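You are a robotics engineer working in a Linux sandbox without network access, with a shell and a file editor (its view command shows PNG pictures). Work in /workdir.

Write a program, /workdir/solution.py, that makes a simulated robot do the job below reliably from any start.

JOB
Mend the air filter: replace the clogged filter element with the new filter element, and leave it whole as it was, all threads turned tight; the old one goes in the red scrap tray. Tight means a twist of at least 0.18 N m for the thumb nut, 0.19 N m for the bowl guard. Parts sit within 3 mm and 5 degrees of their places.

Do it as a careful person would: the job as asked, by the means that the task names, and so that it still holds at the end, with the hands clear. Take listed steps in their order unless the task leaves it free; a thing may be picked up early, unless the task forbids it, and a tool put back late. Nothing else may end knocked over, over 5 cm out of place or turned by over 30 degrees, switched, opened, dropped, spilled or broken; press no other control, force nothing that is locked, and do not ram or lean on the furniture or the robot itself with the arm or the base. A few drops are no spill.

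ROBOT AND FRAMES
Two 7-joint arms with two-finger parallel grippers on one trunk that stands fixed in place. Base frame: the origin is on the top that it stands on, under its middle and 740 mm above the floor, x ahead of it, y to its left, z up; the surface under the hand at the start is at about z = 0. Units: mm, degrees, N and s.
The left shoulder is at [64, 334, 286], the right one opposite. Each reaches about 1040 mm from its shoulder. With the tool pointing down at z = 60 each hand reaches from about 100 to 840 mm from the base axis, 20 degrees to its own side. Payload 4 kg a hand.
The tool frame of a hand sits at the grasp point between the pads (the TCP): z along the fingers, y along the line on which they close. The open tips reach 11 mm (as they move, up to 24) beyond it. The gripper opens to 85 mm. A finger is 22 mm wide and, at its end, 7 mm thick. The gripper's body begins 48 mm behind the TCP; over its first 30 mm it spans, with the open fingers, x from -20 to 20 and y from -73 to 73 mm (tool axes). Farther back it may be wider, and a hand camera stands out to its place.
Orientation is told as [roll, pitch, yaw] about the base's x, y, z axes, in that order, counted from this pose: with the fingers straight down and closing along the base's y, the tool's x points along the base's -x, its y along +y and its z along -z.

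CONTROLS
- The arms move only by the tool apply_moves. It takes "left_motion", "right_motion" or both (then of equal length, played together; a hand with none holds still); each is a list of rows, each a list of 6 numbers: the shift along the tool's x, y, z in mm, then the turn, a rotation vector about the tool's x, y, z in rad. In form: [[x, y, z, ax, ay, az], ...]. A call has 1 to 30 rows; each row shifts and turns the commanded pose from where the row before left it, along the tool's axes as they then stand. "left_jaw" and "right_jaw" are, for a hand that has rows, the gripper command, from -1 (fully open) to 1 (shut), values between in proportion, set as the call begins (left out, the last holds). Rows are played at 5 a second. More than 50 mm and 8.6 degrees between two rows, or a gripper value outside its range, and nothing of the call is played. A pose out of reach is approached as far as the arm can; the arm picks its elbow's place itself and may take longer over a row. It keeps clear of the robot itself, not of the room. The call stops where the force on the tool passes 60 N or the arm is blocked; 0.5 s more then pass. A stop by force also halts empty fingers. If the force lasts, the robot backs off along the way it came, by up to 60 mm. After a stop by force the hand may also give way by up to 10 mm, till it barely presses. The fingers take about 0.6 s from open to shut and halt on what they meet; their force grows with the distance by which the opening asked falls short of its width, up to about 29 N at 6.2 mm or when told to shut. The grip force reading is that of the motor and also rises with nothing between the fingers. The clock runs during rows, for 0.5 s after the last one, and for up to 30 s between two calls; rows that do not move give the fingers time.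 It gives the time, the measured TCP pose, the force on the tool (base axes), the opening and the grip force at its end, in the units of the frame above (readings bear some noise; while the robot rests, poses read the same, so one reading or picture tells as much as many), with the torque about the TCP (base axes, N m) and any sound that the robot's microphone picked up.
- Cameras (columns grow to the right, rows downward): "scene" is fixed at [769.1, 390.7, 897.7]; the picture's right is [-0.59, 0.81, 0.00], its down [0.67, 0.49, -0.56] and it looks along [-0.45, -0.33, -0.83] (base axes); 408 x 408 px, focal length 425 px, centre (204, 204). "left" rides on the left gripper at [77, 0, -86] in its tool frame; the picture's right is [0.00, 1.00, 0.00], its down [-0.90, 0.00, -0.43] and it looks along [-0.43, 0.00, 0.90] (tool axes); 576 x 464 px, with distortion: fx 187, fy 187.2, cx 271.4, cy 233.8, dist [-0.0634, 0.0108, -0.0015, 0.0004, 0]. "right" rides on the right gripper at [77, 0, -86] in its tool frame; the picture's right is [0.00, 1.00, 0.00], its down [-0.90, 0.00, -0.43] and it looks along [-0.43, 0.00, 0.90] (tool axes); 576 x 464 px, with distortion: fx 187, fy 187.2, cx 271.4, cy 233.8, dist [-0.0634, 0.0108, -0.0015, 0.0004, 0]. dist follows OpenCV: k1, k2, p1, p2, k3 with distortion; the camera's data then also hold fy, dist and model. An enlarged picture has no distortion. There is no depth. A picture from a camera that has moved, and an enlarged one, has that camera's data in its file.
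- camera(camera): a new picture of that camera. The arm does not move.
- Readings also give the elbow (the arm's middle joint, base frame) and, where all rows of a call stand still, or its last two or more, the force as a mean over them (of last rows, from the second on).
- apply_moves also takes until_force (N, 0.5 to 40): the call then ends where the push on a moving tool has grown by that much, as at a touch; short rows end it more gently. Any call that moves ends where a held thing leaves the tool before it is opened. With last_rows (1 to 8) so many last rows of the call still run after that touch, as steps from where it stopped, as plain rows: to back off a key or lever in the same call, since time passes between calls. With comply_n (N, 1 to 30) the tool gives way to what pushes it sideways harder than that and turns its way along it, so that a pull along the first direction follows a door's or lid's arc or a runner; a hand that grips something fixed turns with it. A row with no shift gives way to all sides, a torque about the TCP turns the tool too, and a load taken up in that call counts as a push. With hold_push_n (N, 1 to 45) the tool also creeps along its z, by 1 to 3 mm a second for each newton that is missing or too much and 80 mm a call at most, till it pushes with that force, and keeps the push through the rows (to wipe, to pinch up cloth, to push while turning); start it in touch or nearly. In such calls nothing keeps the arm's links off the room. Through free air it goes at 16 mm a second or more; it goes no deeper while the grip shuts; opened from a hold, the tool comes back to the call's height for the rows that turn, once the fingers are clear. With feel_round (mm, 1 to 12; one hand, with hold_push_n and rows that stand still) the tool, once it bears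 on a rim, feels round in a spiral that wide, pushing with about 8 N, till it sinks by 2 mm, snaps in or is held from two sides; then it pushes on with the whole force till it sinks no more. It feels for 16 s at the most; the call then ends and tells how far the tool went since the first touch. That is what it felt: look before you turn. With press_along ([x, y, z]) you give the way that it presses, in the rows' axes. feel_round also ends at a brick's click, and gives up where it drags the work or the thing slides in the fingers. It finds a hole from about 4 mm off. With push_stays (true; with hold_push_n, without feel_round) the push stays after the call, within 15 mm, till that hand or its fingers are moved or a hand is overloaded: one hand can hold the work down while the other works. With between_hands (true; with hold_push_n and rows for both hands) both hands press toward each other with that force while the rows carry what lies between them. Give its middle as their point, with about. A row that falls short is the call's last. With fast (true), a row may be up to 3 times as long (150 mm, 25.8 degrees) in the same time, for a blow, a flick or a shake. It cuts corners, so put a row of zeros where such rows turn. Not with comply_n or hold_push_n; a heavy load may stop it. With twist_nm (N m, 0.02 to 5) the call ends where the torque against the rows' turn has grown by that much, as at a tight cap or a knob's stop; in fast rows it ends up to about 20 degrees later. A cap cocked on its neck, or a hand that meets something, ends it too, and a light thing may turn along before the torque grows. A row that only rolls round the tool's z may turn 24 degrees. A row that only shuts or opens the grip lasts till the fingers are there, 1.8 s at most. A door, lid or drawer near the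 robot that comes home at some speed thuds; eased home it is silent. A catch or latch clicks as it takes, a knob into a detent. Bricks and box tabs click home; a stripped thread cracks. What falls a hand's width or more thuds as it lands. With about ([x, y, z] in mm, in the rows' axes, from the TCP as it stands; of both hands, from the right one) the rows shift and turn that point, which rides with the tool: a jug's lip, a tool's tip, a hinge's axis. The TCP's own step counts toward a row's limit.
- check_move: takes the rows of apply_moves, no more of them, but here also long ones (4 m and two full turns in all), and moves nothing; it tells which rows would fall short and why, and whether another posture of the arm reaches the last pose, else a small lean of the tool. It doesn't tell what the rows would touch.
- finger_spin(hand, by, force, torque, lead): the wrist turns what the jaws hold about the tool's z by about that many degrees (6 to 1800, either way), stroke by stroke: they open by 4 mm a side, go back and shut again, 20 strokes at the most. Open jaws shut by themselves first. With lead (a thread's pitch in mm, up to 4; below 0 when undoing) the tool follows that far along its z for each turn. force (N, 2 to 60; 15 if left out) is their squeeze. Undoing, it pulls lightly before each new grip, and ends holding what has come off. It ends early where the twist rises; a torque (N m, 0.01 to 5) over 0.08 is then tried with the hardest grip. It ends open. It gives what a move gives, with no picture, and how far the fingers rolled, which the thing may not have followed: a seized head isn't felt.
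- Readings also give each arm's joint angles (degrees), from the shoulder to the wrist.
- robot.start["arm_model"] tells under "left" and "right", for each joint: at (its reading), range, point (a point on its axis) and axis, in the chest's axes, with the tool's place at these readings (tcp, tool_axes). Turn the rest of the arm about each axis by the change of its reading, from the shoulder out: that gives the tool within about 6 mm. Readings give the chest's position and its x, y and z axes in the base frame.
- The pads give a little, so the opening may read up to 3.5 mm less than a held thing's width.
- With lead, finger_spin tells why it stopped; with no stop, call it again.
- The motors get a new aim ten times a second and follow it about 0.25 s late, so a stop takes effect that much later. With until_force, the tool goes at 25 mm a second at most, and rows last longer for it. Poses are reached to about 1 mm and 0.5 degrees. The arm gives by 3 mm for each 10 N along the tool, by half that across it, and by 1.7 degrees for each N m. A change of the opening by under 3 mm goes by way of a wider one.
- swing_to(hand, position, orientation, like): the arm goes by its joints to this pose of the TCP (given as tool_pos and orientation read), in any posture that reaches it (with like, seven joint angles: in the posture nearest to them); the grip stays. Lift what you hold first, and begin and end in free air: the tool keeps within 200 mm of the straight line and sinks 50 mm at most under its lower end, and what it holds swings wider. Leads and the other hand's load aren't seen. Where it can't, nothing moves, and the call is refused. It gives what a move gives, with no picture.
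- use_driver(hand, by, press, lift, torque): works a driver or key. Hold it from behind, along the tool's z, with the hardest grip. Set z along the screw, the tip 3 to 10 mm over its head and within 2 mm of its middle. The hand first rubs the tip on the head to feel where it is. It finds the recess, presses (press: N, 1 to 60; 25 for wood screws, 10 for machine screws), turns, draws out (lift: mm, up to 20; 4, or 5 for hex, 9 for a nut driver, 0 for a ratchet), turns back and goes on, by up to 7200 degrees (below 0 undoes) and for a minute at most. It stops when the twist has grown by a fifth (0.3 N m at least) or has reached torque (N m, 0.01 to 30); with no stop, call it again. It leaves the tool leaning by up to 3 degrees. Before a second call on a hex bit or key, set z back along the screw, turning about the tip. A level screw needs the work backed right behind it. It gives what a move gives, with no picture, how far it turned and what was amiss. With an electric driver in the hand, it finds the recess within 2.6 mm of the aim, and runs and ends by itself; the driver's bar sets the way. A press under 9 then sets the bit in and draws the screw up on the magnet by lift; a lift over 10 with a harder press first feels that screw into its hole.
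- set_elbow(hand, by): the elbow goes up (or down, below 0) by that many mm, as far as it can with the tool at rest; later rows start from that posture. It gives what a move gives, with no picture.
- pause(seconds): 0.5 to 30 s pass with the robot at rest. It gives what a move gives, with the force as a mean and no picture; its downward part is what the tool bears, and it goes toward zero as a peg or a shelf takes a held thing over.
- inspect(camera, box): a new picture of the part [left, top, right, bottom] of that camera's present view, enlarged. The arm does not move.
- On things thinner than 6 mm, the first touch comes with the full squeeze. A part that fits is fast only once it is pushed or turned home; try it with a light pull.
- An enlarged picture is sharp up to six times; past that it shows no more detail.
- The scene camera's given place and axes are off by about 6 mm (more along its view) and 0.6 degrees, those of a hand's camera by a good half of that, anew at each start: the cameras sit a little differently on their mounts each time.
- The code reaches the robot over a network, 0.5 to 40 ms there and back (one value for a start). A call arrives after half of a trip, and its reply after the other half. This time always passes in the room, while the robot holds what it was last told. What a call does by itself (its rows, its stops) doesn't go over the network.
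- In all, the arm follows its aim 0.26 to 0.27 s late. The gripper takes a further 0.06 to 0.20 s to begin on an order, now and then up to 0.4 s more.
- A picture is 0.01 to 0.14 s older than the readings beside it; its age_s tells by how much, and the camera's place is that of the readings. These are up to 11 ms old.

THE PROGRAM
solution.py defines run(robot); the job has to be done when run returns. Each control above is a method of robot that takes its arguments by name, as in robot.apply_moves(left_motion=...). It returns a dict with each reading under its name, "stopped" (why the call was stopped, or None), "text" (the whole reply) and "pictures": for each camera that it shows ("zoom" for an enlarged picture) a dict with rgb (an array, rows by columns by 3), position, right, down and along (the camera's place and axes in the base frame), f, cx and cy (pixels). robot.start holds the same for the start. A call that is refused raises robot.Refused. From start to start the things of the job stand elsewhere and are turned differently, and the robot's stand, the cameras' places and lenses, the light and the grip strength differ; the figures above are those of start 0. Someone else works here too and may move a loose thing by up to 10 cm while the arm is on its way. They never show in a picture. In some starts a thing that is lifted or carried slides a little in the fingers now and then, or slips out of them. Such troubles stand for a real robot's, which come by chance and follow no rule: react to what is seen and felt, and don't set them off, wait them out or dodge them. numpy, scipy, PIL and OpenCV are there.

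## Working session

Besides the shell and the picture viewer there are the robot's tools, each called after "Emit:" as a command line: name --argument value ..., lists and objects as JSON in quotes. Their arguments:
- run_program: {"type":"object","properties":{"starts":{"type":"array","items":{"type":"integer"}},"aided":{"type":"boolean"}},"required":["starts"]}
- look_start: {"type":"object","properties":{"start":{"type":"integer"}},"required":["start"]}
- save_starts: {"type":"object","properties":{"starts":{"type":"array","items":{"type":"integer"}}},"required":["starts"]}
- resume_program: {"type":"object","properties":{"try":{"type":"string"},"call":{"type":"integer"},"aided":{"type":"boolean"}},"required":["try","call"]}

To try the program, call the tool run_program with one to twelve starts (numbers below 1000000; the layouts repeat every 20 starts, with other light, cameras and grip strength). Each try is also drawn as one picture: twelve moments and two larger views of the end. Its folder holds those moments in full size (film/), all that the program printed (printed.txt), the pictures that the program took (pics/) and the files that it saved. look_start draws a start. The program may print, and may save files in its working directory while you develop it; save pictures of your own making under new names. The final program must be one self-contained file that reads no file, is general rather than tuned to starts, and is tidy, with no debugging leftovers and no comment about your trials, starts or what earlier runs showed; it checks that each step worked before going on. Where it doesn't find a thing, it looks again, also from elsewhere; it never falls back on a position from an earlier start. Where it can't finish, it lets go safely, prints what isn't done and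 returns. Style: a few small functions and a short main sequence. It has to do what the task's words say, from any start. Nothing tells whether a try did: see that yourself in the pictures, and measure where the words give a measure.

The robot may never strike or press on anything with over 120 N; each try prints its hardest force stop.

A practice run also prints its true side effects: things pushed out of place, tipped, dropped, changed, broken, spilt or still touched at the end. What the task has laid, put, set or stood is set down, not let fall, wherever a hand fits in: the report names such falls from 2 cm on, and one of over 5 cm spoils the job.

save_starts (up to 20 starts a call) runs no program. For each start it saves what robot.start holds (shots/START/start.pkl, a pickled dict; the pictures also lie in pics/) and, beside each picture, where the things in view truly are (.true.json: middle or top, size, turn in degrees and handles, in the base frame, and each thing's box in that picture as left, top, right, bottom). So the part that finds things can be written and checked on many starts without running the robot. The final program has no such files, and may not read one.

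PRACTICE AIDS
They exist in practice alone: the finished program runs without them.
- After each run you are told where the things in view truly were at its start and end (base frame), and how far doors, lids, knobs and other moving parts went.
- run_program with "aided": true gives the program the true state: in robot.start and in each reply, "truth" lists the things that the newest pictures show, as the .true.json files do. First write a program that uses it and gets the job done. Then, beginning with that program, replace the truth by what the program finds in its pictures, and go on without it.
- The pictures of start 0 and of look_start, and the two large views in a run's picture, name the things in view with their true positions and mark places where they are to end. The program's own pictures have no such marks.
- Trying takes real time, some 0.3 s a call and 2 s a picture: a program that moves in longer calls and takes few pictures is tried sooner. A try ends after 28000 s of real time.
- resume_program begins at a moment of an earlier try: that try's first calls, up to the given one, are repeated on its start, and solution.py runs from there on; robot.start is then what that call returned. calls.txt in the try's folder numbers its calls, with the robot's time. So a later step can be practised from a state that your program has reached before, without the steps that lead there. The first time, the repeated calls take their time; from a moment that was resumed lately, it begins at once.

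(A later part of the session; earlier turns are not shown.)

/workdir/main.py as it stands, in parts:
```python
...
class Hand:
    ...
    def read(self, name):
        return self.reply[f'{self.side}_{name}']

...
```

Emit:
run_program --starts '[4,2]'

```text
start 4: the program ran to its end; ended at 685 s after 384 calls; force stops 0; side effects: none; picture: runs/017_start4/film.png
truly, at the start (base frame, mm): swirl ring middle [390.0, -85.0, 71.0], turned 0.0 degrees; new filter element middle [231.0, -124.0, 20.0], turned -126.0 degrees; clear filter bowl middle [390.0, -85.0, 112.0], turned 0.0 degrees; bowl guard middle [390.0, -85.0, 103.0], turned 0.0 degrees; clogged filter element middle [390.0, -85.0, 96.0], turned 0.0 degrees; scrap top [625.0, -85.0, 4.0], turned 0.0 degrees; air filter leaflet middle [452.0, 146.0, 133.0], turned 8.0 degrees
truly, at the end (base frame, mm): swirl ring middle [390.0, -85.0, 71.0], turned 0.0 degrees; new filter element middle [390.0, -85.0, 96.0], turned -127.0 degrees; baffle disc middle [391.0, -85.0, 122.0], turned -78.0 degrees; clear filter bowl middle [390.0, -85.0, 112.0], turned 16.0 degrees; thumb nut middle [390.0, -85.0, 135.0], turned -91.0 degrees; bowl guard middle [390.0, -85.0, 103.0], turned -104.0 degrees; clogged filter element middle [625.0, -84.0, 24.0], turned 94.0 degrees; scrap top [625.0, -85.0, 4.0], turned 0.0 degrees; air filter leaflet middle [452.0, 146.0, 133.0], turned 8.0 degrees; red scrap tray middle [625.0, -85.0, 18.0], turned 0.0 degrees
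-114.5 F [-0.4, -6.7, 0.4] M 0.02 op 56.0  
368 662.9 put_on/screw_tight/roll 3 [388.8, -85.4, 142.0] e [0.1, -0.3, 0.5] [-0.2, -0.4, 35.8] j7 -121.2 F [1.27, -3.73, 0.36] M -0.07 op 56.0  
369 664.0 put_on/screw_tight/roll 3 [388.8, -85.3, 141.9] e [0.1, -0.2, 0.5] [-0.2, -0.3, 29.4] j7 -127.1 F [2.02, -3.81, 0.33] M 0.07 op 56.0  
370 665.2 put_on/screw_tight/roll 3 [388.8, -85.2, 141.9] e [0.1, -0.1, 0.5] [-0.2, -0.4, 22.6] j7 -133.4 F [-0.63, -3.46, 0.14] M 0.23 op 56.0  
371 666.3 put_on/screw_tight/roll 3 [388.7, -85.2, 141.9] e [0.0, -0.1, 0.5] [-0.2, -0.4, 19.3] j7 -136.5 F [1.07, -4.94, -0.11] M 0.28 op 56.0  
372 667.4 put_on/screw_tight/roll 3 [388.8, -85.1, 141.8] e [0.1, 0.0, 0.4] [-0.2, -0.3, 16.5] j7 -138.8 F [-0.81, -3.81, 0.25] M 0.28 op 56.0  
373 668.6 put_on/screw_tight/roll 3 [388.8, -85.1, 141.8] e [0.1, 0.0, 0.4] [-0.2, -0.3, 13.7] j7 -141.4 F [-0.77, -3.38, -0.38] M 0.3 op 56.0  
374 669.7 put_on/screw_tight/roll 3 [388.8, -85.0, 141.8] e [0.1, 0.1, 0.5] [-0.2, -0.3, 10.9] j7 -144.0 F [-0.15, -3.87, 0.07] M 0.36 op 56.0  
375 670.8 put_on/screw_tight/roll 3 [388.9, -84.9, 142.1] e [0.2, 0.2, 0.8] [-0.1, -0.3, 7.5] j7 -147.2 F [-0.28, -4.09, 0.27] M 0.33 op 56.0  
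376 672.0 put_on/screw_tight/roll 3 [390.1, -84.9, 142.0] e [1.4, 0.2, 0.7] [-0.1, -0.4, 4.9] j7 -149.7 F [0.5, -6.01, -0.02] M 0.36 op 56.0  
377 673.1 put_on/screw_tight/roll 3 [391.7, -84.8, 142.4] e [3.0, 0.3, 1.1] [0.1, -0.4, 1.7] j7 -152.5 F [3.49, -5.38, 0.38] M 0.33 op 55.4  
378 674.6 put_on/screw_tight/regrip/release 1 [391.7, -84.6, 142.5] e [3.0, 0.5, 1.2] [0.1, -0.6, 1.7] j7 -152.5 F [-0.21, -1.31, -1.11] M 0.01 op 71.0  
379 679.2 put_on/screw_tight/regrip/roll 14 [389.2, -84.8, 142.6] e [0.5, 0.3, 1.1] [0.1, 0.1, -48.0] j7 42.9 F [-0.4, -0.6, -0.3] M -0.02 op 71.0  
380 680.9 put_on/screw_tight/regrip/grasp 1 [389.2, -84.3, 142.6] e [0.5, 0.8, 1.1] [0.2, 0.1, -48.4] j7 42.6 F [1.9, 0.88, -0.03] M 0.01 op 55.2  
381 682.0 put_on/screw_tight/roll 3 [388.9, -83.7, 142.6] e [0.2, 1.4, 1.1] [0.2, 0.0, -50.1] j7 41.0 F [2.4, 1.03, 0.17] M 0.73 op 55.2  
382 682.9 put_on/release 1 [388.2, -84.6, 142.4] e [-0.5, 0.5, 0.9] [0.1, 0.0, -51.3] j7 40.0 F [0.51, 0.46, -0.04] M 0.04 op 71.8  
383 683.9 put_on/rise_to/glide 2 [389.5, -84.4, 200.2] e [0.8, 0.7, 0.2] [0.2, 0.0, -51.3] j7 44.0 F [-0.3, 0.2, -0.8] M 0.01 op 71.8  
384 685.2 rise_to/glide 4 [387.5, -84.3, 301.6] e [-1.3, 0.7, 1.6] [0.2, 0.0, -51.3] j7 50.2 F [-0.6, 0.6, 0.5] M 0.0 op 71.8  
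The filter is mended.

start 2: the program ran to its end; ended at 712 s after 386 calls; force stops 0; side effects: none; picture: runs/017_start2/film.png
truly, at the start (base frame, mm): new filter element middle [753.0, 27.0, 20.0], turned -36.0 degrees; clear filter bowl middle [460.0, 85.0, 112.0], turned 180.0 degrees; bowl guard middle [460.0, 85.0, 103.0], turned 180.0 degrees; clogged filter element middle [460.0, 85.0, 96.0], turned 180.0 degrees; scrap top [225.0, 85.0, 4.0], turned 180.0 degrees; air filter leaflet middle [471.0, -215.0, 133.0], turned 164.0 degrees; red scrap tray middle [225.0, 85.0, 18.0], turned 180.0 degrees
truly, at the end (base frame, mm): swirl ring middle [460.0, 85.0, 71.0], turned 180.0 degrees; new filter element middle [460.0, 85.0, 96.0], turned -66.0 degrees; baffle disc middle [460.0, 85.0, 122.0], turned -164.0 degrees; clear filter bowl middle [460.0, 85.0, 112.0], turned 139.0 degrees; thumb nut middle [460.0, 85.0, 135.0], turned -157.0 degrees; bowl guard middle [460.0, 85.0, 103.0], turned -31.0 degrees; clogged filter element middle [226.0, 83.0, 24.0], turned 104.0 degrees; scrap top [225.0, 85.0, 4.0], turned 180.0 degrees; air filter leaflet middle [471.0, -215.0, 133.0], turned 164.0 degrees; red scrap tray middle [225.0, 85.0, 18.0], turned 180.0 degrees
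, 0.02] M 0.0 op 56.1  
370 686.4 put_on/screw_tight/roll 10 [459.5, 84.6, 142.4] e [-0.3, -1.2, 0.3] [-0.3, 0.0, 37.7] j7 60.2 F [-3.1, -0.9, -0.3] M 0.04 op 55.6  
371 688.2 put_on/screw_tight/roll 4 [459.5, 85.2, 141.9] e [-0.3, -0.6, 0.2] [-0.3, -0.2, -36.4] j7 129.1 F [-3.8, -0.7, -0.2] M 0.01 op 55.6  
372 689.3 put_on/screw_tight/roll 3 [459.5, 85.3, 141.9] e [-0.3, -0.5, 0.2] [-0.3, -0.3, -43.4] j7 135.8 F [-2.89, -1.44, 0.23] M 0.0 op 55.6  
373 691.2 put_on/screw_tight/roll 3 [459.6, 85.3, 141.9] e [-0.2, -0.5, 0.3] [-0.3, -0.3, -50.0] j7 141.9 F [-1.17, -0.76, -0.05] M 0.01 op 55.6  
374 692.4 put_on/screw_tight/roll 3 [459.6, 85.3, 141.8] e [-0.2, -0.5, 0.2] [-0.3, -0.3, -56.8] j7 148.5 F [-3.36, 0.49, 0.04] M 0.26 op 55.6  
375 693.5 put_on/screw_tight/roll 3 [459.7, 85.3, 141.8] e [-0.1, -0.5, 0.2] [-0.3, -0.3, -59.8] j7 151.4 F [-3.85, 0.82, -0.27] M 0.25 op 55.6  
376 695.2 put_on/screw_tight/regrip/release 1 [460.7, 85.4, 142.2] e [0.9, -0.4, 0.6] [0.0, -0.4, -60.2] j7 151.8 F [-0.44, 0.33, -0.67] M 0.0 op 69.8  
377 700.0 put_on/screw_tight/regrip/roll 14 [459.6, 84.9, 142.0] e [-0.2, -0.9, 0.4] [0.1, -0.1, -110.2] j7 -55.6 F [-0.6, 0.0, -0.4] M 0.0 op 69.8  
378 701.7 put_on/screw_tight/regrip/grasp 1 [459.9, 84.9, 142.0] e [0.1, -0.9, 0.4] [0.1, -0.1, -110.2] j7 -55.6 F [-0.01, -0.04, 0.14] M -0.01 op 55.9  
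379 702.8 put_on/screw_tight/roll 3 [459.9, 84.9, 142.0] e [0.1, -0.9, 0.5] [0.1, -0.1, -112.5] j7 -53.6 F [-0.03, -0.45, 0.41] M 0.26 op 55.9  
380 704.0 put_on/screw_tight/roll 3 [459.9, 85.0, 142.0] e [0.1, -0.8, 0.5] [0.1, -0.1, -115.9] j7 -50.7 F [0.86, -2.01, 0.04] M 0.3 op 55.9  
381 705.9 put_on/screw_tight/roll 3 [459.9, 84.9, 142.0] e [0.1, -0.9, 0.5] [0.1, -0.1, -118.7] j7 -48.3 F [0.27, -0.63, -0.1] M 0.26 op 55.9  
382 707.0 put_on/screw_tight/roll 3 [459.9, 84.9, 141.9] e [0.1, -0.9, 0.4] [0.1, -0.1, -121.7] j7 -45.7 F [1.05, -2.09, -0.13] M 0.36 op 55.9  
383 708.2 put_on/screw_tight/roll 3 [460.5, 85.4, 141.7] e [0.7, -0.4, 0.2] [0.0, -0.1, -124.4] j7 -43.4 F [1.64, -0.09, -0.22] M 0.45 op 55.7  
384 709.9 put_on/release 1 [460.0, 85.0, 141.9] e [0.2, -0.8, 0.4] [0.0, -0.1, -125.3] j7 -42.8 F [0.29, 0.24, -0.49] M 0.02 op 71.8  
385 711.0 put_on/rise_to/glide 2 [460.9, 86.1, 202.8] e [1.1, 0.3, 2.8] [0.0, -0.1, -125.3] j7 -46.1 F [-0.5, -0.2, 0.0] M -0.03 op 71.8  
386 712.3 rise_to/glide 4 [460.3, 85.4, 300.4] e [0.3, -0.5, 0.4] [0.1, -0.1, -125.2] j7 -51.9 F [-0.1, 0.3, -1.3] M 0.01 op 71.8  
The filter is mended.
```

```bash
cd /workdir; cat > brief.py <<'E'
import sys,re
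for d in sys.argv[1:]:
    L=open(d+'/printed.txt').read().split('\n');print('==',d)
    for l in L:
        if l.startswith('   >') or not l[:1].isdigit(): print(l[:170])
        elif ' e [' in l and (l.split(' op ')[1].strip().count(' ')>0): print(re.sub(r' e \[.*?\] \[.*?\] j7 \S+','',l)[:200].replace('the force on the tool changed by as much as was asked; the commanded pose now lies on the','TOUCH').split('TOUCH')[0])
E
python3 brief.py runs/017_start4; tail -5 runs/017_start4/printed.txt | head -1;  grep real runs/017_start4/printed.txt | tail -1;grep real runs/017_start2/printed.txt | tail -1
```

```text
== runs/017_start4
   > bench_tint [] [0.46536255 0.01399136 5.318118  ]
   > bench_tint [] [0.39644504 0.01360941 5.3420086 ]
   > pick_out ['bowl guard'] [0.68, [394.21, -86.02]]
   > pick_out ['bowl guard'] [0.77, [391.77, -85.9]]
   > pick_out ['new element'] [0.83, [235.63, -123.96]]
   > pick_out ['new element'] [0.87, [232.9, -124.14]]
   > find_tray [] [628.99993896 -87.        ]
   > find_tray [] [621. -87.]
   > sight ['bowl guard'] [0.45, [387.98, -87.23]]
   > fit_mount [] [[0.0, 0.0, 0.0, 0.0, -0.0, 0.0], [387.98, -87.22], 0.0]
   > sight ['bowl guard'] [0.49, [389.98, -86.31]]
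   > fit_mount [] [[-0.89, -1.04, -0.43, 0.06, -0.03, 0.01], [388.48, -85.61], 0.01]
   > sight ['bowl guard'] [0.56, [388.45, -84.98]]
   > fit_mount [] [[0.51, -0.83, -2.76, 0.15, -0.14, -0.3], [389.65, -85.19], 0.09]
   > sight ['bowl guard'] [0.56, [390.29, -84.26]]
   > fit_mount [] [[0.44, -0.84, -2.71, 0.15, -0.14, -0.3], [389.59, -85.14], 0.11]
45 102.8 take_off/park/set_down/feel_to 9 [349.3, -234.9, 90.4] F [-0.6, 0.4, -0.8] M 0.04 op 56.2 
57 123.8 take_off/park/set_down/feel_to 9 [499.6, -225.4, 81.1] F [0.1, 0.0, 0.1] M -0.01 op 48.2 
118 245.2 take_off/park/set_down/feel_to 9 [429.5, -325.2, 27.7] F [0.0, 0.4, 1.0] M 0.02 op 26.5 
131 270.4 take_off/park/set_down/feel_to 9 [109.9, -85.8, 26.0] F [0.2, -0.2, -0.6] M 0.02 op 38.5 
   > find_tray [] [623.99993896 -85.        ]
145 296.2 take_off/scrap/set_down/feel_to 9 [623.7, -84.4, 44.6] F [0.2, 0.0, 0.9] M -0.01 op 29.4 
   > pick_out ['new element'] [0.93, [229.76, -123.36]]
   > sight ['new element'] [0.91, [230.86, -124.02]]
   > sight ['new element'] [0.79, [-0.17, 0.26]]
   > sight ['new element'] [0.82, [-0.17, 0.26]]
164 320.7 put_on/lower_on/feel_to 18 [389.3, -83.8, 179.0] F [1.4, -1.7, 1.0] M -0.01 op 29.6 
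165 324.7 put_on/lower_on 2 [389.3, -85.4, 165.4] F [0.8, -1.07, 2.39] M 0.0 op 29.6 it sank and bears again, or is held from two sides; the commanded pose is now the measured one {'the right tool wen
166 332.5 put_on/lower_on 2 [389.9, -85.2, 115.5] F [0.13, 0.05, 1.27] M 0.01 op 29.6 it sank and bears again, or is held from two sides; the commanded pose is now the measured one {'the right tool we
   > pick_out ['baffle disc'] [0.91, [109.06, -85.61]]
   > sight ['baffle disc'] [0.91, [109.52, -86.02]]
   > sight ['baffle disc'] [0.83, [-0.74, 0.31]]
   > sight ['baffle disc'] [0.88, [-0.84, 0.3]]
185 354.7 put_on/lower_on/feel_to 9 [389.7, -86.6, 151.7] F [-0.5, 0.5, -0.1] M 0.0 op 38.6 
186 360.5 put_on/lower_on 2 [390.4, -85.8, 141.8] F [0.34, -0.22, 3.93] M -0.01 op 38.6 it sank and bears again, or is held from two sides; the commanded pose is now the measured one {'the right tool 
   > pick_out ['thumb nut'] [0.79, [427.18, -324.59]]
   > sight ['thumb nut'] [0.64, [426.98, -324.89]]
   > sight ['thumb nut'] [0.61, [-1.26, 0.31]]
   > sight ['thumb nut'] [0.69, [-1.26, 0.31]]
208 384.7 put_on/lower_on/feel_to 5 [389.5, -85.1, 161.6] F [1.3, 2.7, 0.4] M 0.03 op 26.7 
215 405.0 put_on/screw_tight/is_fast/feel_to 3 [389.9, -85.7, 159.4] F [2.8, -0.7, -0.3] M -0.01 op 26.4 
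   > pick_out ['bowl'] [0.82, [498.93, -224.39]]
   > sight ['bowl'] [0.67, [499.9, -224.62]]
   > sight ['bowl'] [0.64, [-2.24, 0.31]]
   > sight ['bowl'] [0.67, [-2.28, 0.32]]
332 585.0 put_on/lower_on/feel_to 21 [390.1, -85.0, 141.1] F [0.3, -0.8, 1.4] M 0.0 op 48.2 
   > pick_out ['bowl guard'] [0.87, [347.77, -235.04]]
   > sight ['bowl guard'] [0.81, [348.1, -234.86]]
   > sight ['bowl guard'] [0.76, [-0.76, 0.2]]
   > sight ['bowl guard'] [0.75, [-0.8, 0.2]]
348 612.1 put_on/lower_on/feel_to 27 [389.6, -85.2, 147.1] F [-0.3, 0.4, -0.2] M 0.01 op 55.0 
355 632.9 put_on/screw_tight/is_fast/feel_to 3 [389.9, -85.7, 145.5] F [0.7, -0.3, 0.2] M 0.0 op 56.0 
The filter is mended.

381 682.0 put_on/screw_tight/roll 3 [388.9, -83.7, 142.6] e [0.2, 1.4, 1.1] [0.2, 0.0, -50.1] j7 41.0 F [2.4, 1.03, 0.17] M 0.73 op 55.2  
345 inspect put_on/lower_on/load_offset/zoom real 920
349 inspect put_on/lower_on/load_offset/zoom real 947
```

View /workdir/runs/017_start2/film.png

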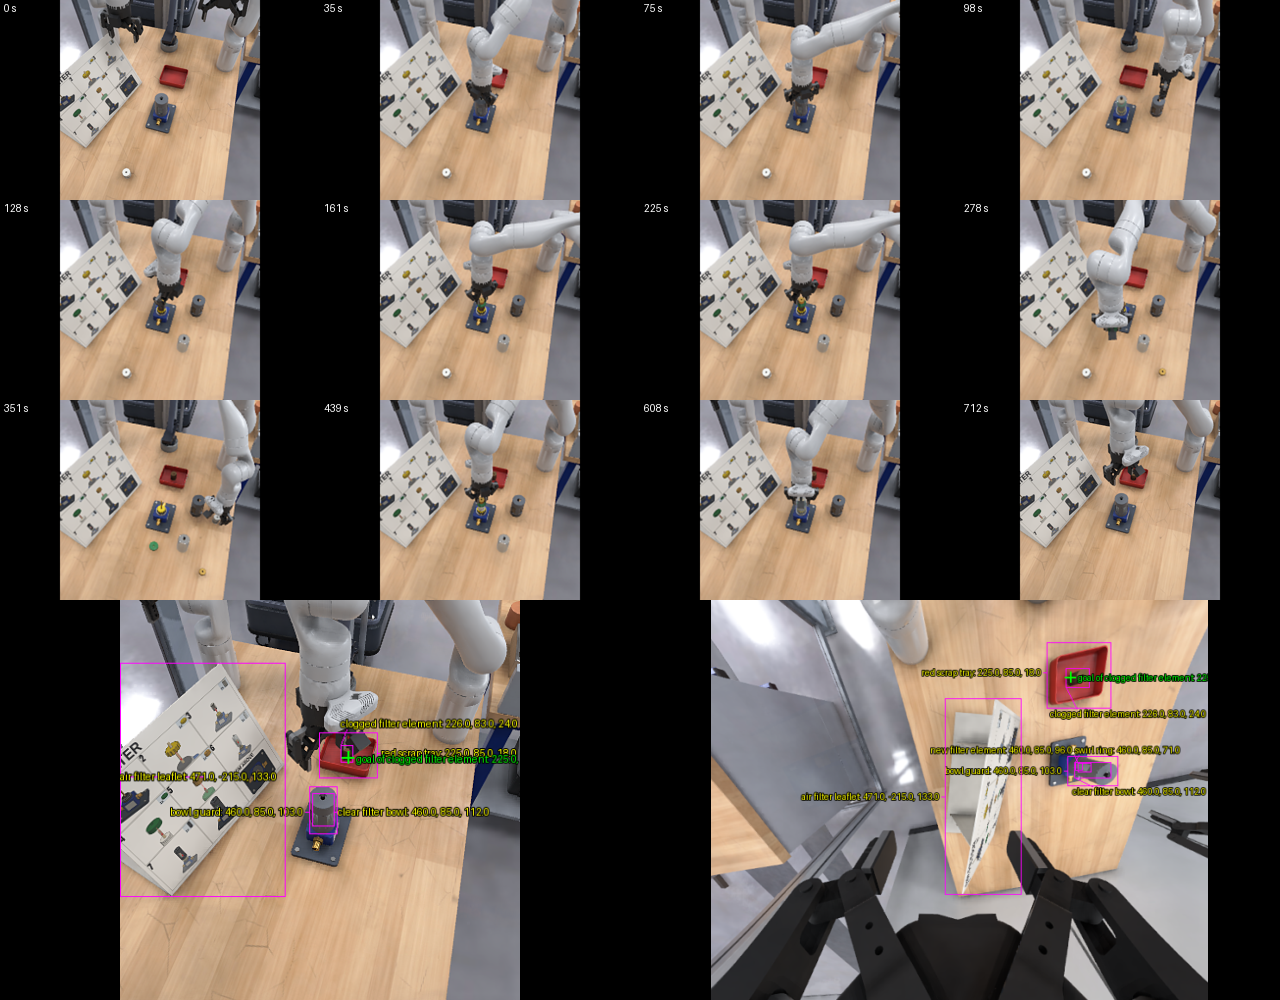

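```bash
cd /workdir; cut -c1-175 runs/017_start4/printed.txt | grep -E '^[0-9]+ ' | sed -e 's/take_off\///;s/put_on\///;s/the force on the tool.*/TOUCH/' | awk '($1>=14 && $1<=46) || ($1>=150 && $1<=168)|| ($1>=183 && $1<=186) || ($1>=204 && $1<=226)'; for r in 4 2; do echo; grep -E 'screw_tight/(roll|regrip/grasp)' runs/017_start$r/printed.txt | sed -E 's/.*(roll|grasp) ([0-9]+) \[.*, ([0-9.]+)\] e .*, (\S+)\] j7.* M (\S+) op.*/\2:\4:\5/' | tr '\n' ' '; done
```

```text
14 34.8 pull_off/grasp 1 [389.6, -85.5, 141.5] e [0.2, -1.0, 0.3] [-0.1, -0.2, 40.9] j7 -151.0 F [0.87, -0.3, 0.03] M -0.02 op 56.2  
15 36.3 pull_off/unscrew/roll 5 [389.7, -85.3, 141.7] e [0.3, -0.8, 0.5] [-0.1, 0.1, 52.4] j7 -141.7 F [2.0, -1.7, -0.2] M -0.3 op 56.2  
16 41.4 pull_off/unscrew/roll 14 [389.6, -84.9, 143.4] e [0.2, -0.4, 0.5] [0.0, 0.0, -7.6] j7 81.7 F [0.8, -0.4, 1.9] M 0.03 op 55.7  
17 42.3 pull_off/unscrew/regrip/release 1 [389.5, -84.9, 142.1] e [0.1, -0.4, -0.8] [0.0, 0.0, -7.6] j7 81.6 F [-0.21, -0.21, 0.79] M 0.0 op 70.6  
18 45.8 pull_off/unscrew/regrip/roll 11 [389.2, -84.1, 142.4] e [-0.2, 0.4, -0.8] [-0.2, 0.1, 112.6] j7 -52.2 F [0.1, 0.7, 0.4] M 0.01 op 70.6  
19 46.6 unscrew/regrip/settle/glide 1 [390.2, -86.0, 143.2] e [0.5, -0.8, -0.6] [-0.2, 0.1, 112.9] j7 -51.8 F [0.1, 0.4, 0.6] M -0.06 op 70.6  
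20 47.3 unscrew/regrip/settle/glide 1 [389.9, -85.8, 144.3] e [0.5, -1.0, 0.6] [-0.2, 0.1, 112.9] j7 -51.8 F [-0.4, 0.7, 0.6] M 0.01 op 70.6  
21 48.9 pull_off/unscrew/regrip/grasp 1 [390.1, -85.2, 144.6] e [0.6, -0.2, 0.8] [-0.1, 0.2, 112.5] j7 -52.5 F [-0.65, 0.04, 1.55] M 0.01 op 56.1  
22 52.1 pull_off/unscrew/roll 10 [389.8, -84.9, 146.1] e [0.3, 0.1, 1.1] [0.2, 0.0, -36.6] j7 54.1 F [-2.4, -2.5, 1.6] M 0.0 op 56.1  
23 53.4 pull_off/unscrew/regrip/release 1 [390.5, -84.7, 144.4] e [1.0, 0.3, -0.6] [-0.3, -0.1, -36.6] j7 54.3 F [-1.14, -0.5, 0.34] M -0.03 op 70.0  
24 56.8 pull_off/unscrew/regrip/roll 10 [389.0, -84.0, 143.7] e [-0.5, 1.0, -0.7] [0.1, 0.0, 110.7] j7 -54.0 F [-0.6, -0.4, 0.0] M 0.01 op 70.0  
25 57.5 unscrew/regrip/settle/glide 1 [388.9, -85.5, 143.6] e [-1.0, 0.3, -1.3] [0.2, 0.0, 110.8] j7 -53.8 F [0.0, -0.2, 0.5] M -0.01 op 70.0  
26 59.2 pull_off/unscrew/regrip/grasp 1 [390.3, -85.6, 144.0] e [0.6, 0.1, -0.6] [0.1, 0.0, 110.8] j7 -53.8 F [1.43, -0.35, 0.27] M 0.0 op 55.6  
27 62.3 pull_off/unscrew/roll 10 [389.4, -84.7, 145.0] e [-0.3, 1.0, -0.8] [0.3, 0.1, -37.1] j7 53.5 F [0.2, 1.8, -1.1] M 0.01 op 55.6  
28 63.6 pull_off/unscrew/regrip/release 1 [389.4, -84.8, 145.0] e [-0.3, 0.9, -0.8] [-0.2, 0.1, -37.1] j7 53.7 F [-0.01, 0.28, 0.06] M 0.03 op 70.0  
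29 66.9 pull_off/unscrew/regrip/roll 10 [390.3, -84.4, 145.1] e [0.6, 1.3, -0.5] [0.2, 0.1, 111.2] j7 -53.8 F [-0.1, 0.0, -0.5] M -0.01 op 70.0  
30 67.7 unscrew/regrip/settle/glide 1 [389.8, -85.7, 146.1] e [0.6, 0.5, 0.2] [0.2, 0.1, 111.2] j7 -53.8 F [0.1, 0.3, 0.1] M 0.01 op 70.0  
31 69.3 pull_off/unscrew/regrip/grasp 1 [390.0, -85.6, 146.3] e [0.7, 0.5, 0.4] [0.1, 0.2, 111.2] j7 -53.8 F [1.66, -0.36, -0.22] M 0.01 op 55.8  
32 72.4 pull_off/unscrew/roll 10 [389.5, -84.7, 147.2] e [0.2, 1.4, 0.1] [0.2, -0.2, -36.9] j7 53.7 F [-0.2, 3.9, -1.8] M -0.02 op 55.8  
33 73.8 pull_off/unscrew/regrip/release 1 [389.5, -84.6, 147.3] e [0.2, 1.5, 0.2] [0.2, -0.3, -36.8] j7 53.9 F [0.34, 0.25, 0.11] M 0.02 op 70.9  
34 77.1 pull_off/unscrew/regrip/roll 10 [389.9, -86.3, 146.2] e [0.6, -0.2, -0.6] [-0.2, 0.0, 111.1] j7 -53.3 F [0.0, -0.6, 0.1] M -0.05 op 70.9  
35 77.8 unscrew/regrip/settle/glide 1 [390.3, -85.6, 146.2] e [1.2, -0.3, -0.9] [-0.1, 0.0, 111.3] j7 -53.3 F [-0.9, 0.2, -0.9] M 0.0 op 70.9  
36 79.5 pull_off/unscrew/regrip/grasp 1 [390.2, -85.6, 146.2] e [0.9, -0.2, -0.8] [-0.1, 0.0, 111.3] j7 -53.4 F [-0.17, -0.16, 0.03] M 0.0 op 56.2  
37 82.1 pull_off/unscrew/roll 8 [389.7, -85.2, 147.8] e [0.4, 0.2, 0.1] [0.2, 0.1, -74.3] j7 37.0 F [0.3, 2.4, -0.8] M -0.01 op 56.2  
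38 83.2 pull_off/unscrew/is_fast/feel_to 3 [389.2, -84.6, 160.7] e [-0.1, 0.8, 1.0] [-0.1, -0.1, -74.4] j7 38.0 F [-0.5, -0.5, -0.8] M 0.0 op 56.2  
39 88.6 pull_off/feel_to 24 [390.3, -85.7, 264.6] e [0.7, -0.6, -1.4] [-0.1, -0.1, -74.4] j7 45.9 F [0.5, 0.1, -1.3] M -0.02 op 56.2  
40 95.1 park/travel/glide 30 [389.3, -169.8, 264.8] e [-0.3, 0.7, -1.2] [0.2, 0.0, 118.8] j7 -92.1 F [-0.3, 0.0, -1.3] M 0.01 op 56.2  
41 97.7 park/travel/glide 10 [389.3, -185.4, 264.7] e [-0.3, -0.3, -1.3] [0.0, -0.2, 90.3] j7 -116.5 F [0.5, -0.4, -1.4] M 0.0 op 56.2  
42 camera park/look real 148
43 98.9 park/set_down/travel/glide 3 [347.9, -234.1, 266.7] e [-1.7, 1.0, 0.7] [-0.1, 0.2, 88.2] j7 -111.1 F [0.0, 1.0, -0.2] M 0.0 op 56.2  
44 100.6 set_down/travel/rise_to/glide 6 [349.2, -235.6, 117.7] e [-0.0, -0.7, 1.7] [0.0, 0.2, 88.3] j7 -118.5 F [-0.2, -0.4, -1.6] M 0.01 op 56.2  
45 102.8 park/set_down/feel_to 9 [349.3, -234.9, 90.4] e [-0.3, 0.2, 11.4] [0.0, 0.1, 88.2] j7 -120.3 F [-0.6, 0.4, -0.8] M 0.04 op 56.2 TOUCH
46 103.9 park/set_down/release 1 [348.9, -235.7, 90.3] e [-0.7, -0.6, -0.1] [0.0, 0.1, 88.2] j7 -120.1 F [-0.07, 0.34, 0.18] M -0.02 op 80.1  
150 306.7 pick_up/travel/glide 14 [230.3, -121.7, 199.4] e [0.5, 1.7, -0.6] [-0.1, 0.1, -60.3] j7 67.2 F [0.5, 0.3, 0.9] M 0.0 op 56.3  
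151 308.0 pick_up/travel/rise_to/glide 4 [230.7, -124.4, 84.8] e [0.8, -1.4, -0.2] [-0.2, 0.1, -60.4] j7 54.9 F [-0.5, -0.4, -0.6] M -0.02 op 56.3  
152 inspect pick_up/zoom real 445
153 310.7 pick_up/feel_to 10 [229.6, -124.9, 40.3] e [-1.3, -0.9, -0.7] [-0.2, 0.0, -60.4] j7 49.7 F [0.1, -0.1, 0.5] M -0.01 op 56.3  
154 311.5 pick_up/settle/glide 1 [231.5, -123.2, 40.6] e [-0.2, 0.2, -0.2] [-0.1, 0.1, -60.4] j7 49.8 F [0.4, 0.5, 0.7] M 0.01 op 56.3  
155 312.2 pick_up/settle/glide 1 [231.0, -124.2, 39.5] e [-0.2, -0.3, -0.8] [-0.1, 0.1, -59.9] j7 50.0 F [-0.2, 0.2, 0.1] M -0.03 op 56.3  
156 313.3 pick_up/grasp 1 [230.9, -124.3, 39.4] e [-0.3, -0.3, -0.8] [-0.1, 0.1, -59.9] j7 50.0 F [0.03, -0.01, 0.05] M -0.03 op 29.6  
157 inspect lower_on/load_offset/zoom real 452
158 315.2 lower_on/travel/rise_to/glide 6 [230.0, -123.3, 215.4] e [-1.2, 0.7, 0.4] [-0.1, 0.0, -59.9] j7 68.6 F [0.5, 0.4, -0.2] M 0.03 op 29.6  
159 316.9 lower_on/travel/glide 6 [389.6, -86.6, 211.0] e [-0.1, -1.3, -4.0] [-0.1, -0.2, -60.0] j7 76.7 F [0.4, 0.4, -0.4] M 0.01 op 29.6  
160 inspect lower_on/load_offset/zoom real 458
161 317.8 lower_on/rise_to/glide 1 [391.0, -85.9, 185.8] e [1.3, -0.3, -2.2] [0.0, -0.3, -59.9] j7 75.9 F [-0.3, -0.1, 0.1] M 0.0 op 29.6  
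162 318.5 lower_on/settle/glide 1 [390.2, -85.7, 188.1] e [1.2, -0.4, -1.0] [0.0, -0.2, -59.9] j7 75.9 F [0.4, -0.3, -0.2] M 0.0 op 29.6  
163 319.3 lower_on/settle/glide 1 [389.3, -85.2, 188.5] e [0.4, -0.1, -0.3] [0.0, -0.2, -59.9] j7 75.8 F [0.0, -0.8, -1.0] M 0.01 op 29.6  
164 320.7 lower_on/feel_to 18 [389.3, -83.8, 179.0] e [-0.4, 1.5, 69.0] [0.2, -0.3, -60.1] j7 75.0 F [1.4, -1.7, 1.0] M -0.01 op 29.6 TOUCH
165 324.7 lower_on 2 [389.3, -85.4, 165.4] e [-0.4, -0.1, -13.6] [0.3, 0.5, -60.0] j7 75.8 F [0.8, -1.07, 2.39] M 0.0 op 29.6 it sank and bears again, or is held from t
166 332.5 lower_on 2 [389.9, -85.2, 115.5] e [0.6, 0.2, -49.9] [0.0, 0.8, -60.0] j7 74.2 F [0.13, 0.05, 1.27] M 0.01 op 29.6 it sank and bears again, or is held from tw
167 333.4 release 1 [389.9, -85.2, 115.5] e [0.0, 0.0, 0.0] [0.0, 0.8, -60.0] j7 74.2 F [-0.03, -0.21, 0.04] M -0.02 op 45.7  
168 334.5 rise_to/glide 3 [389.5, -83.4, 199.1] e [-0.4, 1.8, -0.9] [0.1, 0.8, -60.0] j7 76.6 F [0.0, -0.1, -0.3] M 0.05 op 45.7  
183 352.0 lower_on/settle/glide 1 [388.6, -85.0, 173.6] e [-0.9, -0.4, -0.6] [0.1, -0.1, -101.0] j7 28.2 F [0.1, -0.2, 0.5] M -0.01 op 38.6  
184 352.8 lower_on/settle/glide 1 [390.0, -85.3, 174.0] e [0.1, -0.2, -0.4] [0.1, -0.1, -101.0] j7 28.3 F [0.0, 1.2, -0.4] M 0.03 op 38.6  
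185 354.7 lower_on/feel_to 9 [389.7, -86.6, 151.7] e [0.2, -1.0, 15.7] [0.1, 0.0, -101.0] j7 27.2 F [-0.5, 0.5, -0.1] M 0.0 op 38.6 TOUCH
186 360.5 lower_on 2 [390.4, -85.8, 141.8] e [0.9, -0.2, -9.9] [-0.4, 0.1, -101.1] j7 27.1 F [0.34, -0.22, 3.93] M -0.01 op 38.6 it sank and bears again, or is held fro
204 381.4 lower_on/travel/glide 9 [390.1, -85.1, 202.8] e [0.1, 0.0, 0.8] [-0.3, 0.1, -175.9] j7 -38.5 F [0.5, 0.3, -1.2] M 0.0 op 26.7  
205 inspect lower_on/load_offset/zoom real 548
206 382.3 lower_on/rise_to/glide 1 [389.9, -86.0, 173.7] e [-0.1, -0.9, -1.3] [-0.3, 0.1, -175.9] j7 -39.1 F [0.6, 0.7, -0.1] M 0.02 op 26.7  
207 383.0 lower_on/settle/glide 1 [389.9, -85.5, 174.8] e [-0.2, -0.8, -0.8] [0.1, -0.1, -175.9] j7 -39.5 F [0.0, -0.4, -0.1] M 0.0 op 26.7  
208 384.7 lower_on/feel_to 5 [389.5, -85.1, 161.6] e [-0.5, 0.0, 6.6] [-0.2, 0.2, -175.8] j7 -39.6 F [1.3, 2.7, 0.4] M 0.03 op 26.7 TOUCH
209 387.6 screw_tight/roll 4 [389.8, -84.8, 161.3] e [-0.2, 0.3, -0.3] [-0.4, -0.3, 94.5] j7 -117.5 F [2.0, 3.2, 2.2] M 0.0 op 26.7  
210 389.2 screw_tight/regrip/release 1 [389.9, -84.9, 161.2] e [-0.1, 0.2, -0.1] [-0.3, -0.3, 94.5] j7 -117.5 F [-0.18, 0.51, 0.34] M 0.0 op 40.0  
211 393.7 screw_tight/regrip/roll 12 [389.2, -86.4, 159.6] e [-0.8, -1.3, -1.2] [0.4, 0.1, 9.9] j7 95.3 F [-0.3, 0.0, 0.0] M 0.03 op 40.0  
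212 394.4 screw_tight/regrip/settle/glide 1 [389.4, -85.4, 160.4] e [-0.9, -1.2, -1.2] [0.1, 0.1, 9.7] j7 95.1 F [0.3, -0.1, 0.9] M 0.03 op 40.0  
213 395.6 screw_tight/regrip/grasp 1 [389.4, -85.1, 160.5] e [-0.7, -0.6, -0.8] [0.2, 0.1, 9.7] j7 95.1 F [-0.1, 0.67, -0.17] M 0.02 op 26.9  
214 403.9 screw_tight/roll 14 [389.9, -85.7, 159.4] e [-0.2, -1.2, -1.9] [-0.1, 0.0, 70.0] j7 -152.0 F [1.9, -1.0, 1.9] M 0.01 op 26.4  
215 405.0 screw_tight/is_fast/feel_to 3 [389.9, -85.7, 159.4] e [-0.2, -1.2, -12.0] [-0.1, 0.0, 70.0] j7 -151.9 F [2.8, -0.7, -0.3] M -0.01 op 26.4 the force on the too
216 405.9 screw_tight/regrip/release 1 [388.8, -85.1, 159.4] e [-1.3, -0.6, 0.0] [-0.1, 0.0, 70.0] j7 -152.0 F [0.49, -0.62, -0.01] M -0.02 op 40.9  
217 411.1 screw_tight/regrip/roll 14 [389.3, -85.8, 159.7] e [-0.8, -1.3, -0.2] [0.2, 0.0, 20.0] j7 102.7 F [-0.2, 0.5, 0.4] M 0.02 op 40.9  
218 412.3 screw_tight/regrip/grasp 1 [389.1, -85.5, 159.8] e [-1.0, -1.0, -0.1] [0.2, -0.1, 20.1] j7 102.7 F [-0.32, 0.86, 0.2] M 0.02 op 27.1  
219 416.0 screw_tight/roll 12 [390.2, -85.7, 159.3] e [0.1, -1.2, 0.1] [-0.4, -0.1, 118.8] j7 -38.9 F [1.4, -4.0, 0.2] M -0.02 op 27.1  
220 418.6 screw_tight/roll 6 [389.3, -84.9, 158.9] e [-0.8, -0.4, 0.0] [-0.3, -0.1, -0.2] j7 -148.9 F [0.7, 2.4, -0.3] M 0.04 op 27.1  
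221 419.3 screw_tight/roll 1 [389.3, -84.8, 158.9] e [-0.8, -0.3, 0.1] [-0.3, -0.1, -9.3] j7 -158.9 F [1.9, 2.2, 0.9] M 0.03 op 27.1  
222 420.4 screw_tight/regrip/release 1 [388.8, -85.6, 157.9] e [-1.3, -1.1, -0.9] [0.1, -0.3, -9.3] j7 -158.4 F [0.43, 0.77, 0.65] M -0.01 op 40.3  
223 425.0 screw_tight/regrip/roll 14 [388.6, -85.3, 159.1] e [-1.5, -0.8, 0.3] [0.3, 0.3, -52.6] j7 35.9 F [0.9, 0.8, -0.3] M 0.01 op 40.3  
224 426.6 screw_tight/regrip/grasp 1 [389.7, -84.7, 158.8] e [-0.4, -0.2, -0.0] [0.1, 0.0, -52.8] j7 36.0 F [1.36, 0.6, 0.06] M 0.04 op 27.0  
225 429.5 screw_tight/roll 9 [390.2, -85.5, 158.2] e [0.1, -1.0, -0.1] [-0.2, 0.0, 113.1] j7 -67.1 F [1.2, -1.7, 1.5] M -0.05 op 27.0  
226 431.3 screw_tight/roll 4 [389.4, -85.1, 158.0] e [-0.7, -0.6, -0.0] [0.0, -0.3, 22.4] j7 -131.1 F [0.3, -1.6, 2.7] M 0.0 op 27.0  

4:94.5:0.0 1:9.7:0.02 14:70.0:0.01 1:20.1:0.02 12:118.8:-0.02 6:-0.2:0.04 1:-9.3:0.03 1:-52.8:0.04 9:113.1:-0.05 4:22.4:0.0 2:-4.6:0.02 1:-50.9:0.03 9:110.5:0.04 5:18.1:0.03 1:-3.9:0.01 1:-50.2:0.0 9:110.5:0.02 5:16.4:0.03 1:-3.9:-0.02 1:-50.4:0.03 9:115.2:-0.03 5:23.0:0.06 2:-4.0:0.02 1:-49.8:0.01 5:-144.4:0.03 3:-151.4:-0.01 3:-158.2:0.06 3:-165.3:0.05 3:-172.0:0.12 3:-175.2:0.09 3:-178.0:0.16 3:179.2:0.13 3:175.9:0.21 3:173.3:0.16 3:170.3:0.15 3:167.4:0.23 3:164.3:0.23 3:161.0:0.21 3:158.5:0.22 3:155.7:0.3 3:152.5:0.09 3:149.2:0.03 3:141.9:0.0 3:135.9:0.29 3:132.5:0.19 3:129.4:0.24 3:126.8:0.21 3:123.3:0.14 3:120.5:0.12 3:117.4:0.16 3:114.4:0.1 3:111.2:0.02 3:104.4:0.26 3:101.8:0.39 3:98.6:0.23 3:95.3:0.08 3:88.5:0.01 3:81.2:0.06 3:74.5:0.24 3:72.0:0.44 3:68.9:0.35 3:65.5:0.16 3:62.7:0.14 3:59.3:0.12 3:56.2:0.14 3:53.4:0.02 3:46.3:0.13 1:-1.0:-0.02 3:-3.9:0.17 3:-6.6:0.09 3:-9.7:0.1 3:-13.1:-0.01 3:-19.3:0.4 3:-22.4:0.24 3:-25.3:0.22 3:-28.6:0.16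 3:-31.7:0.14 3:-34.9:0.09 3:-37.7:0.15 3:-40.7:0.0 3:-47.4:0.35 4:111.4:0.04 1:30.7:0.02 14:90.4:0.03 1:22.4:-0.03 12:117.1:-0.03 5:6.8:0.03 1:-5.4:0.06 1:-49.7:-0.01 9:111.2:-0.06 3:43.0:0.02 3:35.8:-0.07 3:29.4:0.07 3:22.6:0.23 3:19.3:0.28 3:16.5:0.28 3:13.7:0.3 3:10.9:0.36 3:7.5:0.33 3:4.9:0.36 3:1.7:0.33 1:-48.4:0.01 3:-50.1:0.73 
4:31.7:0.01 1:-45.7:-0.01 14:14.3:0.04 1:-49.1:-0.02 12:44.3:0.05 5:-52.7:0.02 1:-64.6:0.03 1:-108.7:0.04 10:37.9:0.0 5:-58.6:0.01 1:-109.3:0.04 10:35.3:0.04 5:-60.7:0.05 1:-110.0:0.03 10:35.0:0.04 5:-60.8:0.01 1:-110.5:-0.01 10:38.2:0.02 5:-57.4:0.08 1:-108.8:0.02 6:129.5:0.02 3:122.3:0.03 3:115.6:0.02 3:108.5:0.04 3:101.4:0.03 3:94.5:0.06 3:87.7:0.08 3:80.8:0.12 3:77.8:0.09 3:74.8:0.18 3:71.9:0.19 3:68.9:0.14 3:66.4:0.27 3:63.2:0.18 3:60.2:0.15 3:57.0:0.08 3:49.8:-0.11 3:43.3:0.27 3:40.3:0.26 3:37.6:0.41 3:34.6:0.38 3:31.3:0.3 3:28.4:0.23 3:25.3:0.22 3:22.2:0.17 3:19.0:0.12 3:16.0:0.04 3:9.3:0.23 3:6.5:0.29 3:3.4:0.14 3:0.4:0.31 3:-2.7:0.22 3:-5.8:0.26 3:-8.7:0.19 3:-12.1:-0.02 3:-19.2:-0.06 3:-25.6:0.48 4:71.5:0.0 1:-74.9:-0.03 14:-14.8:0.03 1:-57.0:-0.01 12:45.7:-0.06 5:-55.8:0.04 1:-65.8:0.02 1:-109.9:0.0 10:37.7:0.04 4:-36.4:0.01 3:-43.4:0.0 3:-50.0:0.01 3:-56.8:0.26 3:-59.8:0.25 1:-110.2:-0.01 3:-112.5:0.26 3:-115.9:0.3 3:-118.7:0.26 3:-121.7:0.36 3:-124.4:0.45 
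```

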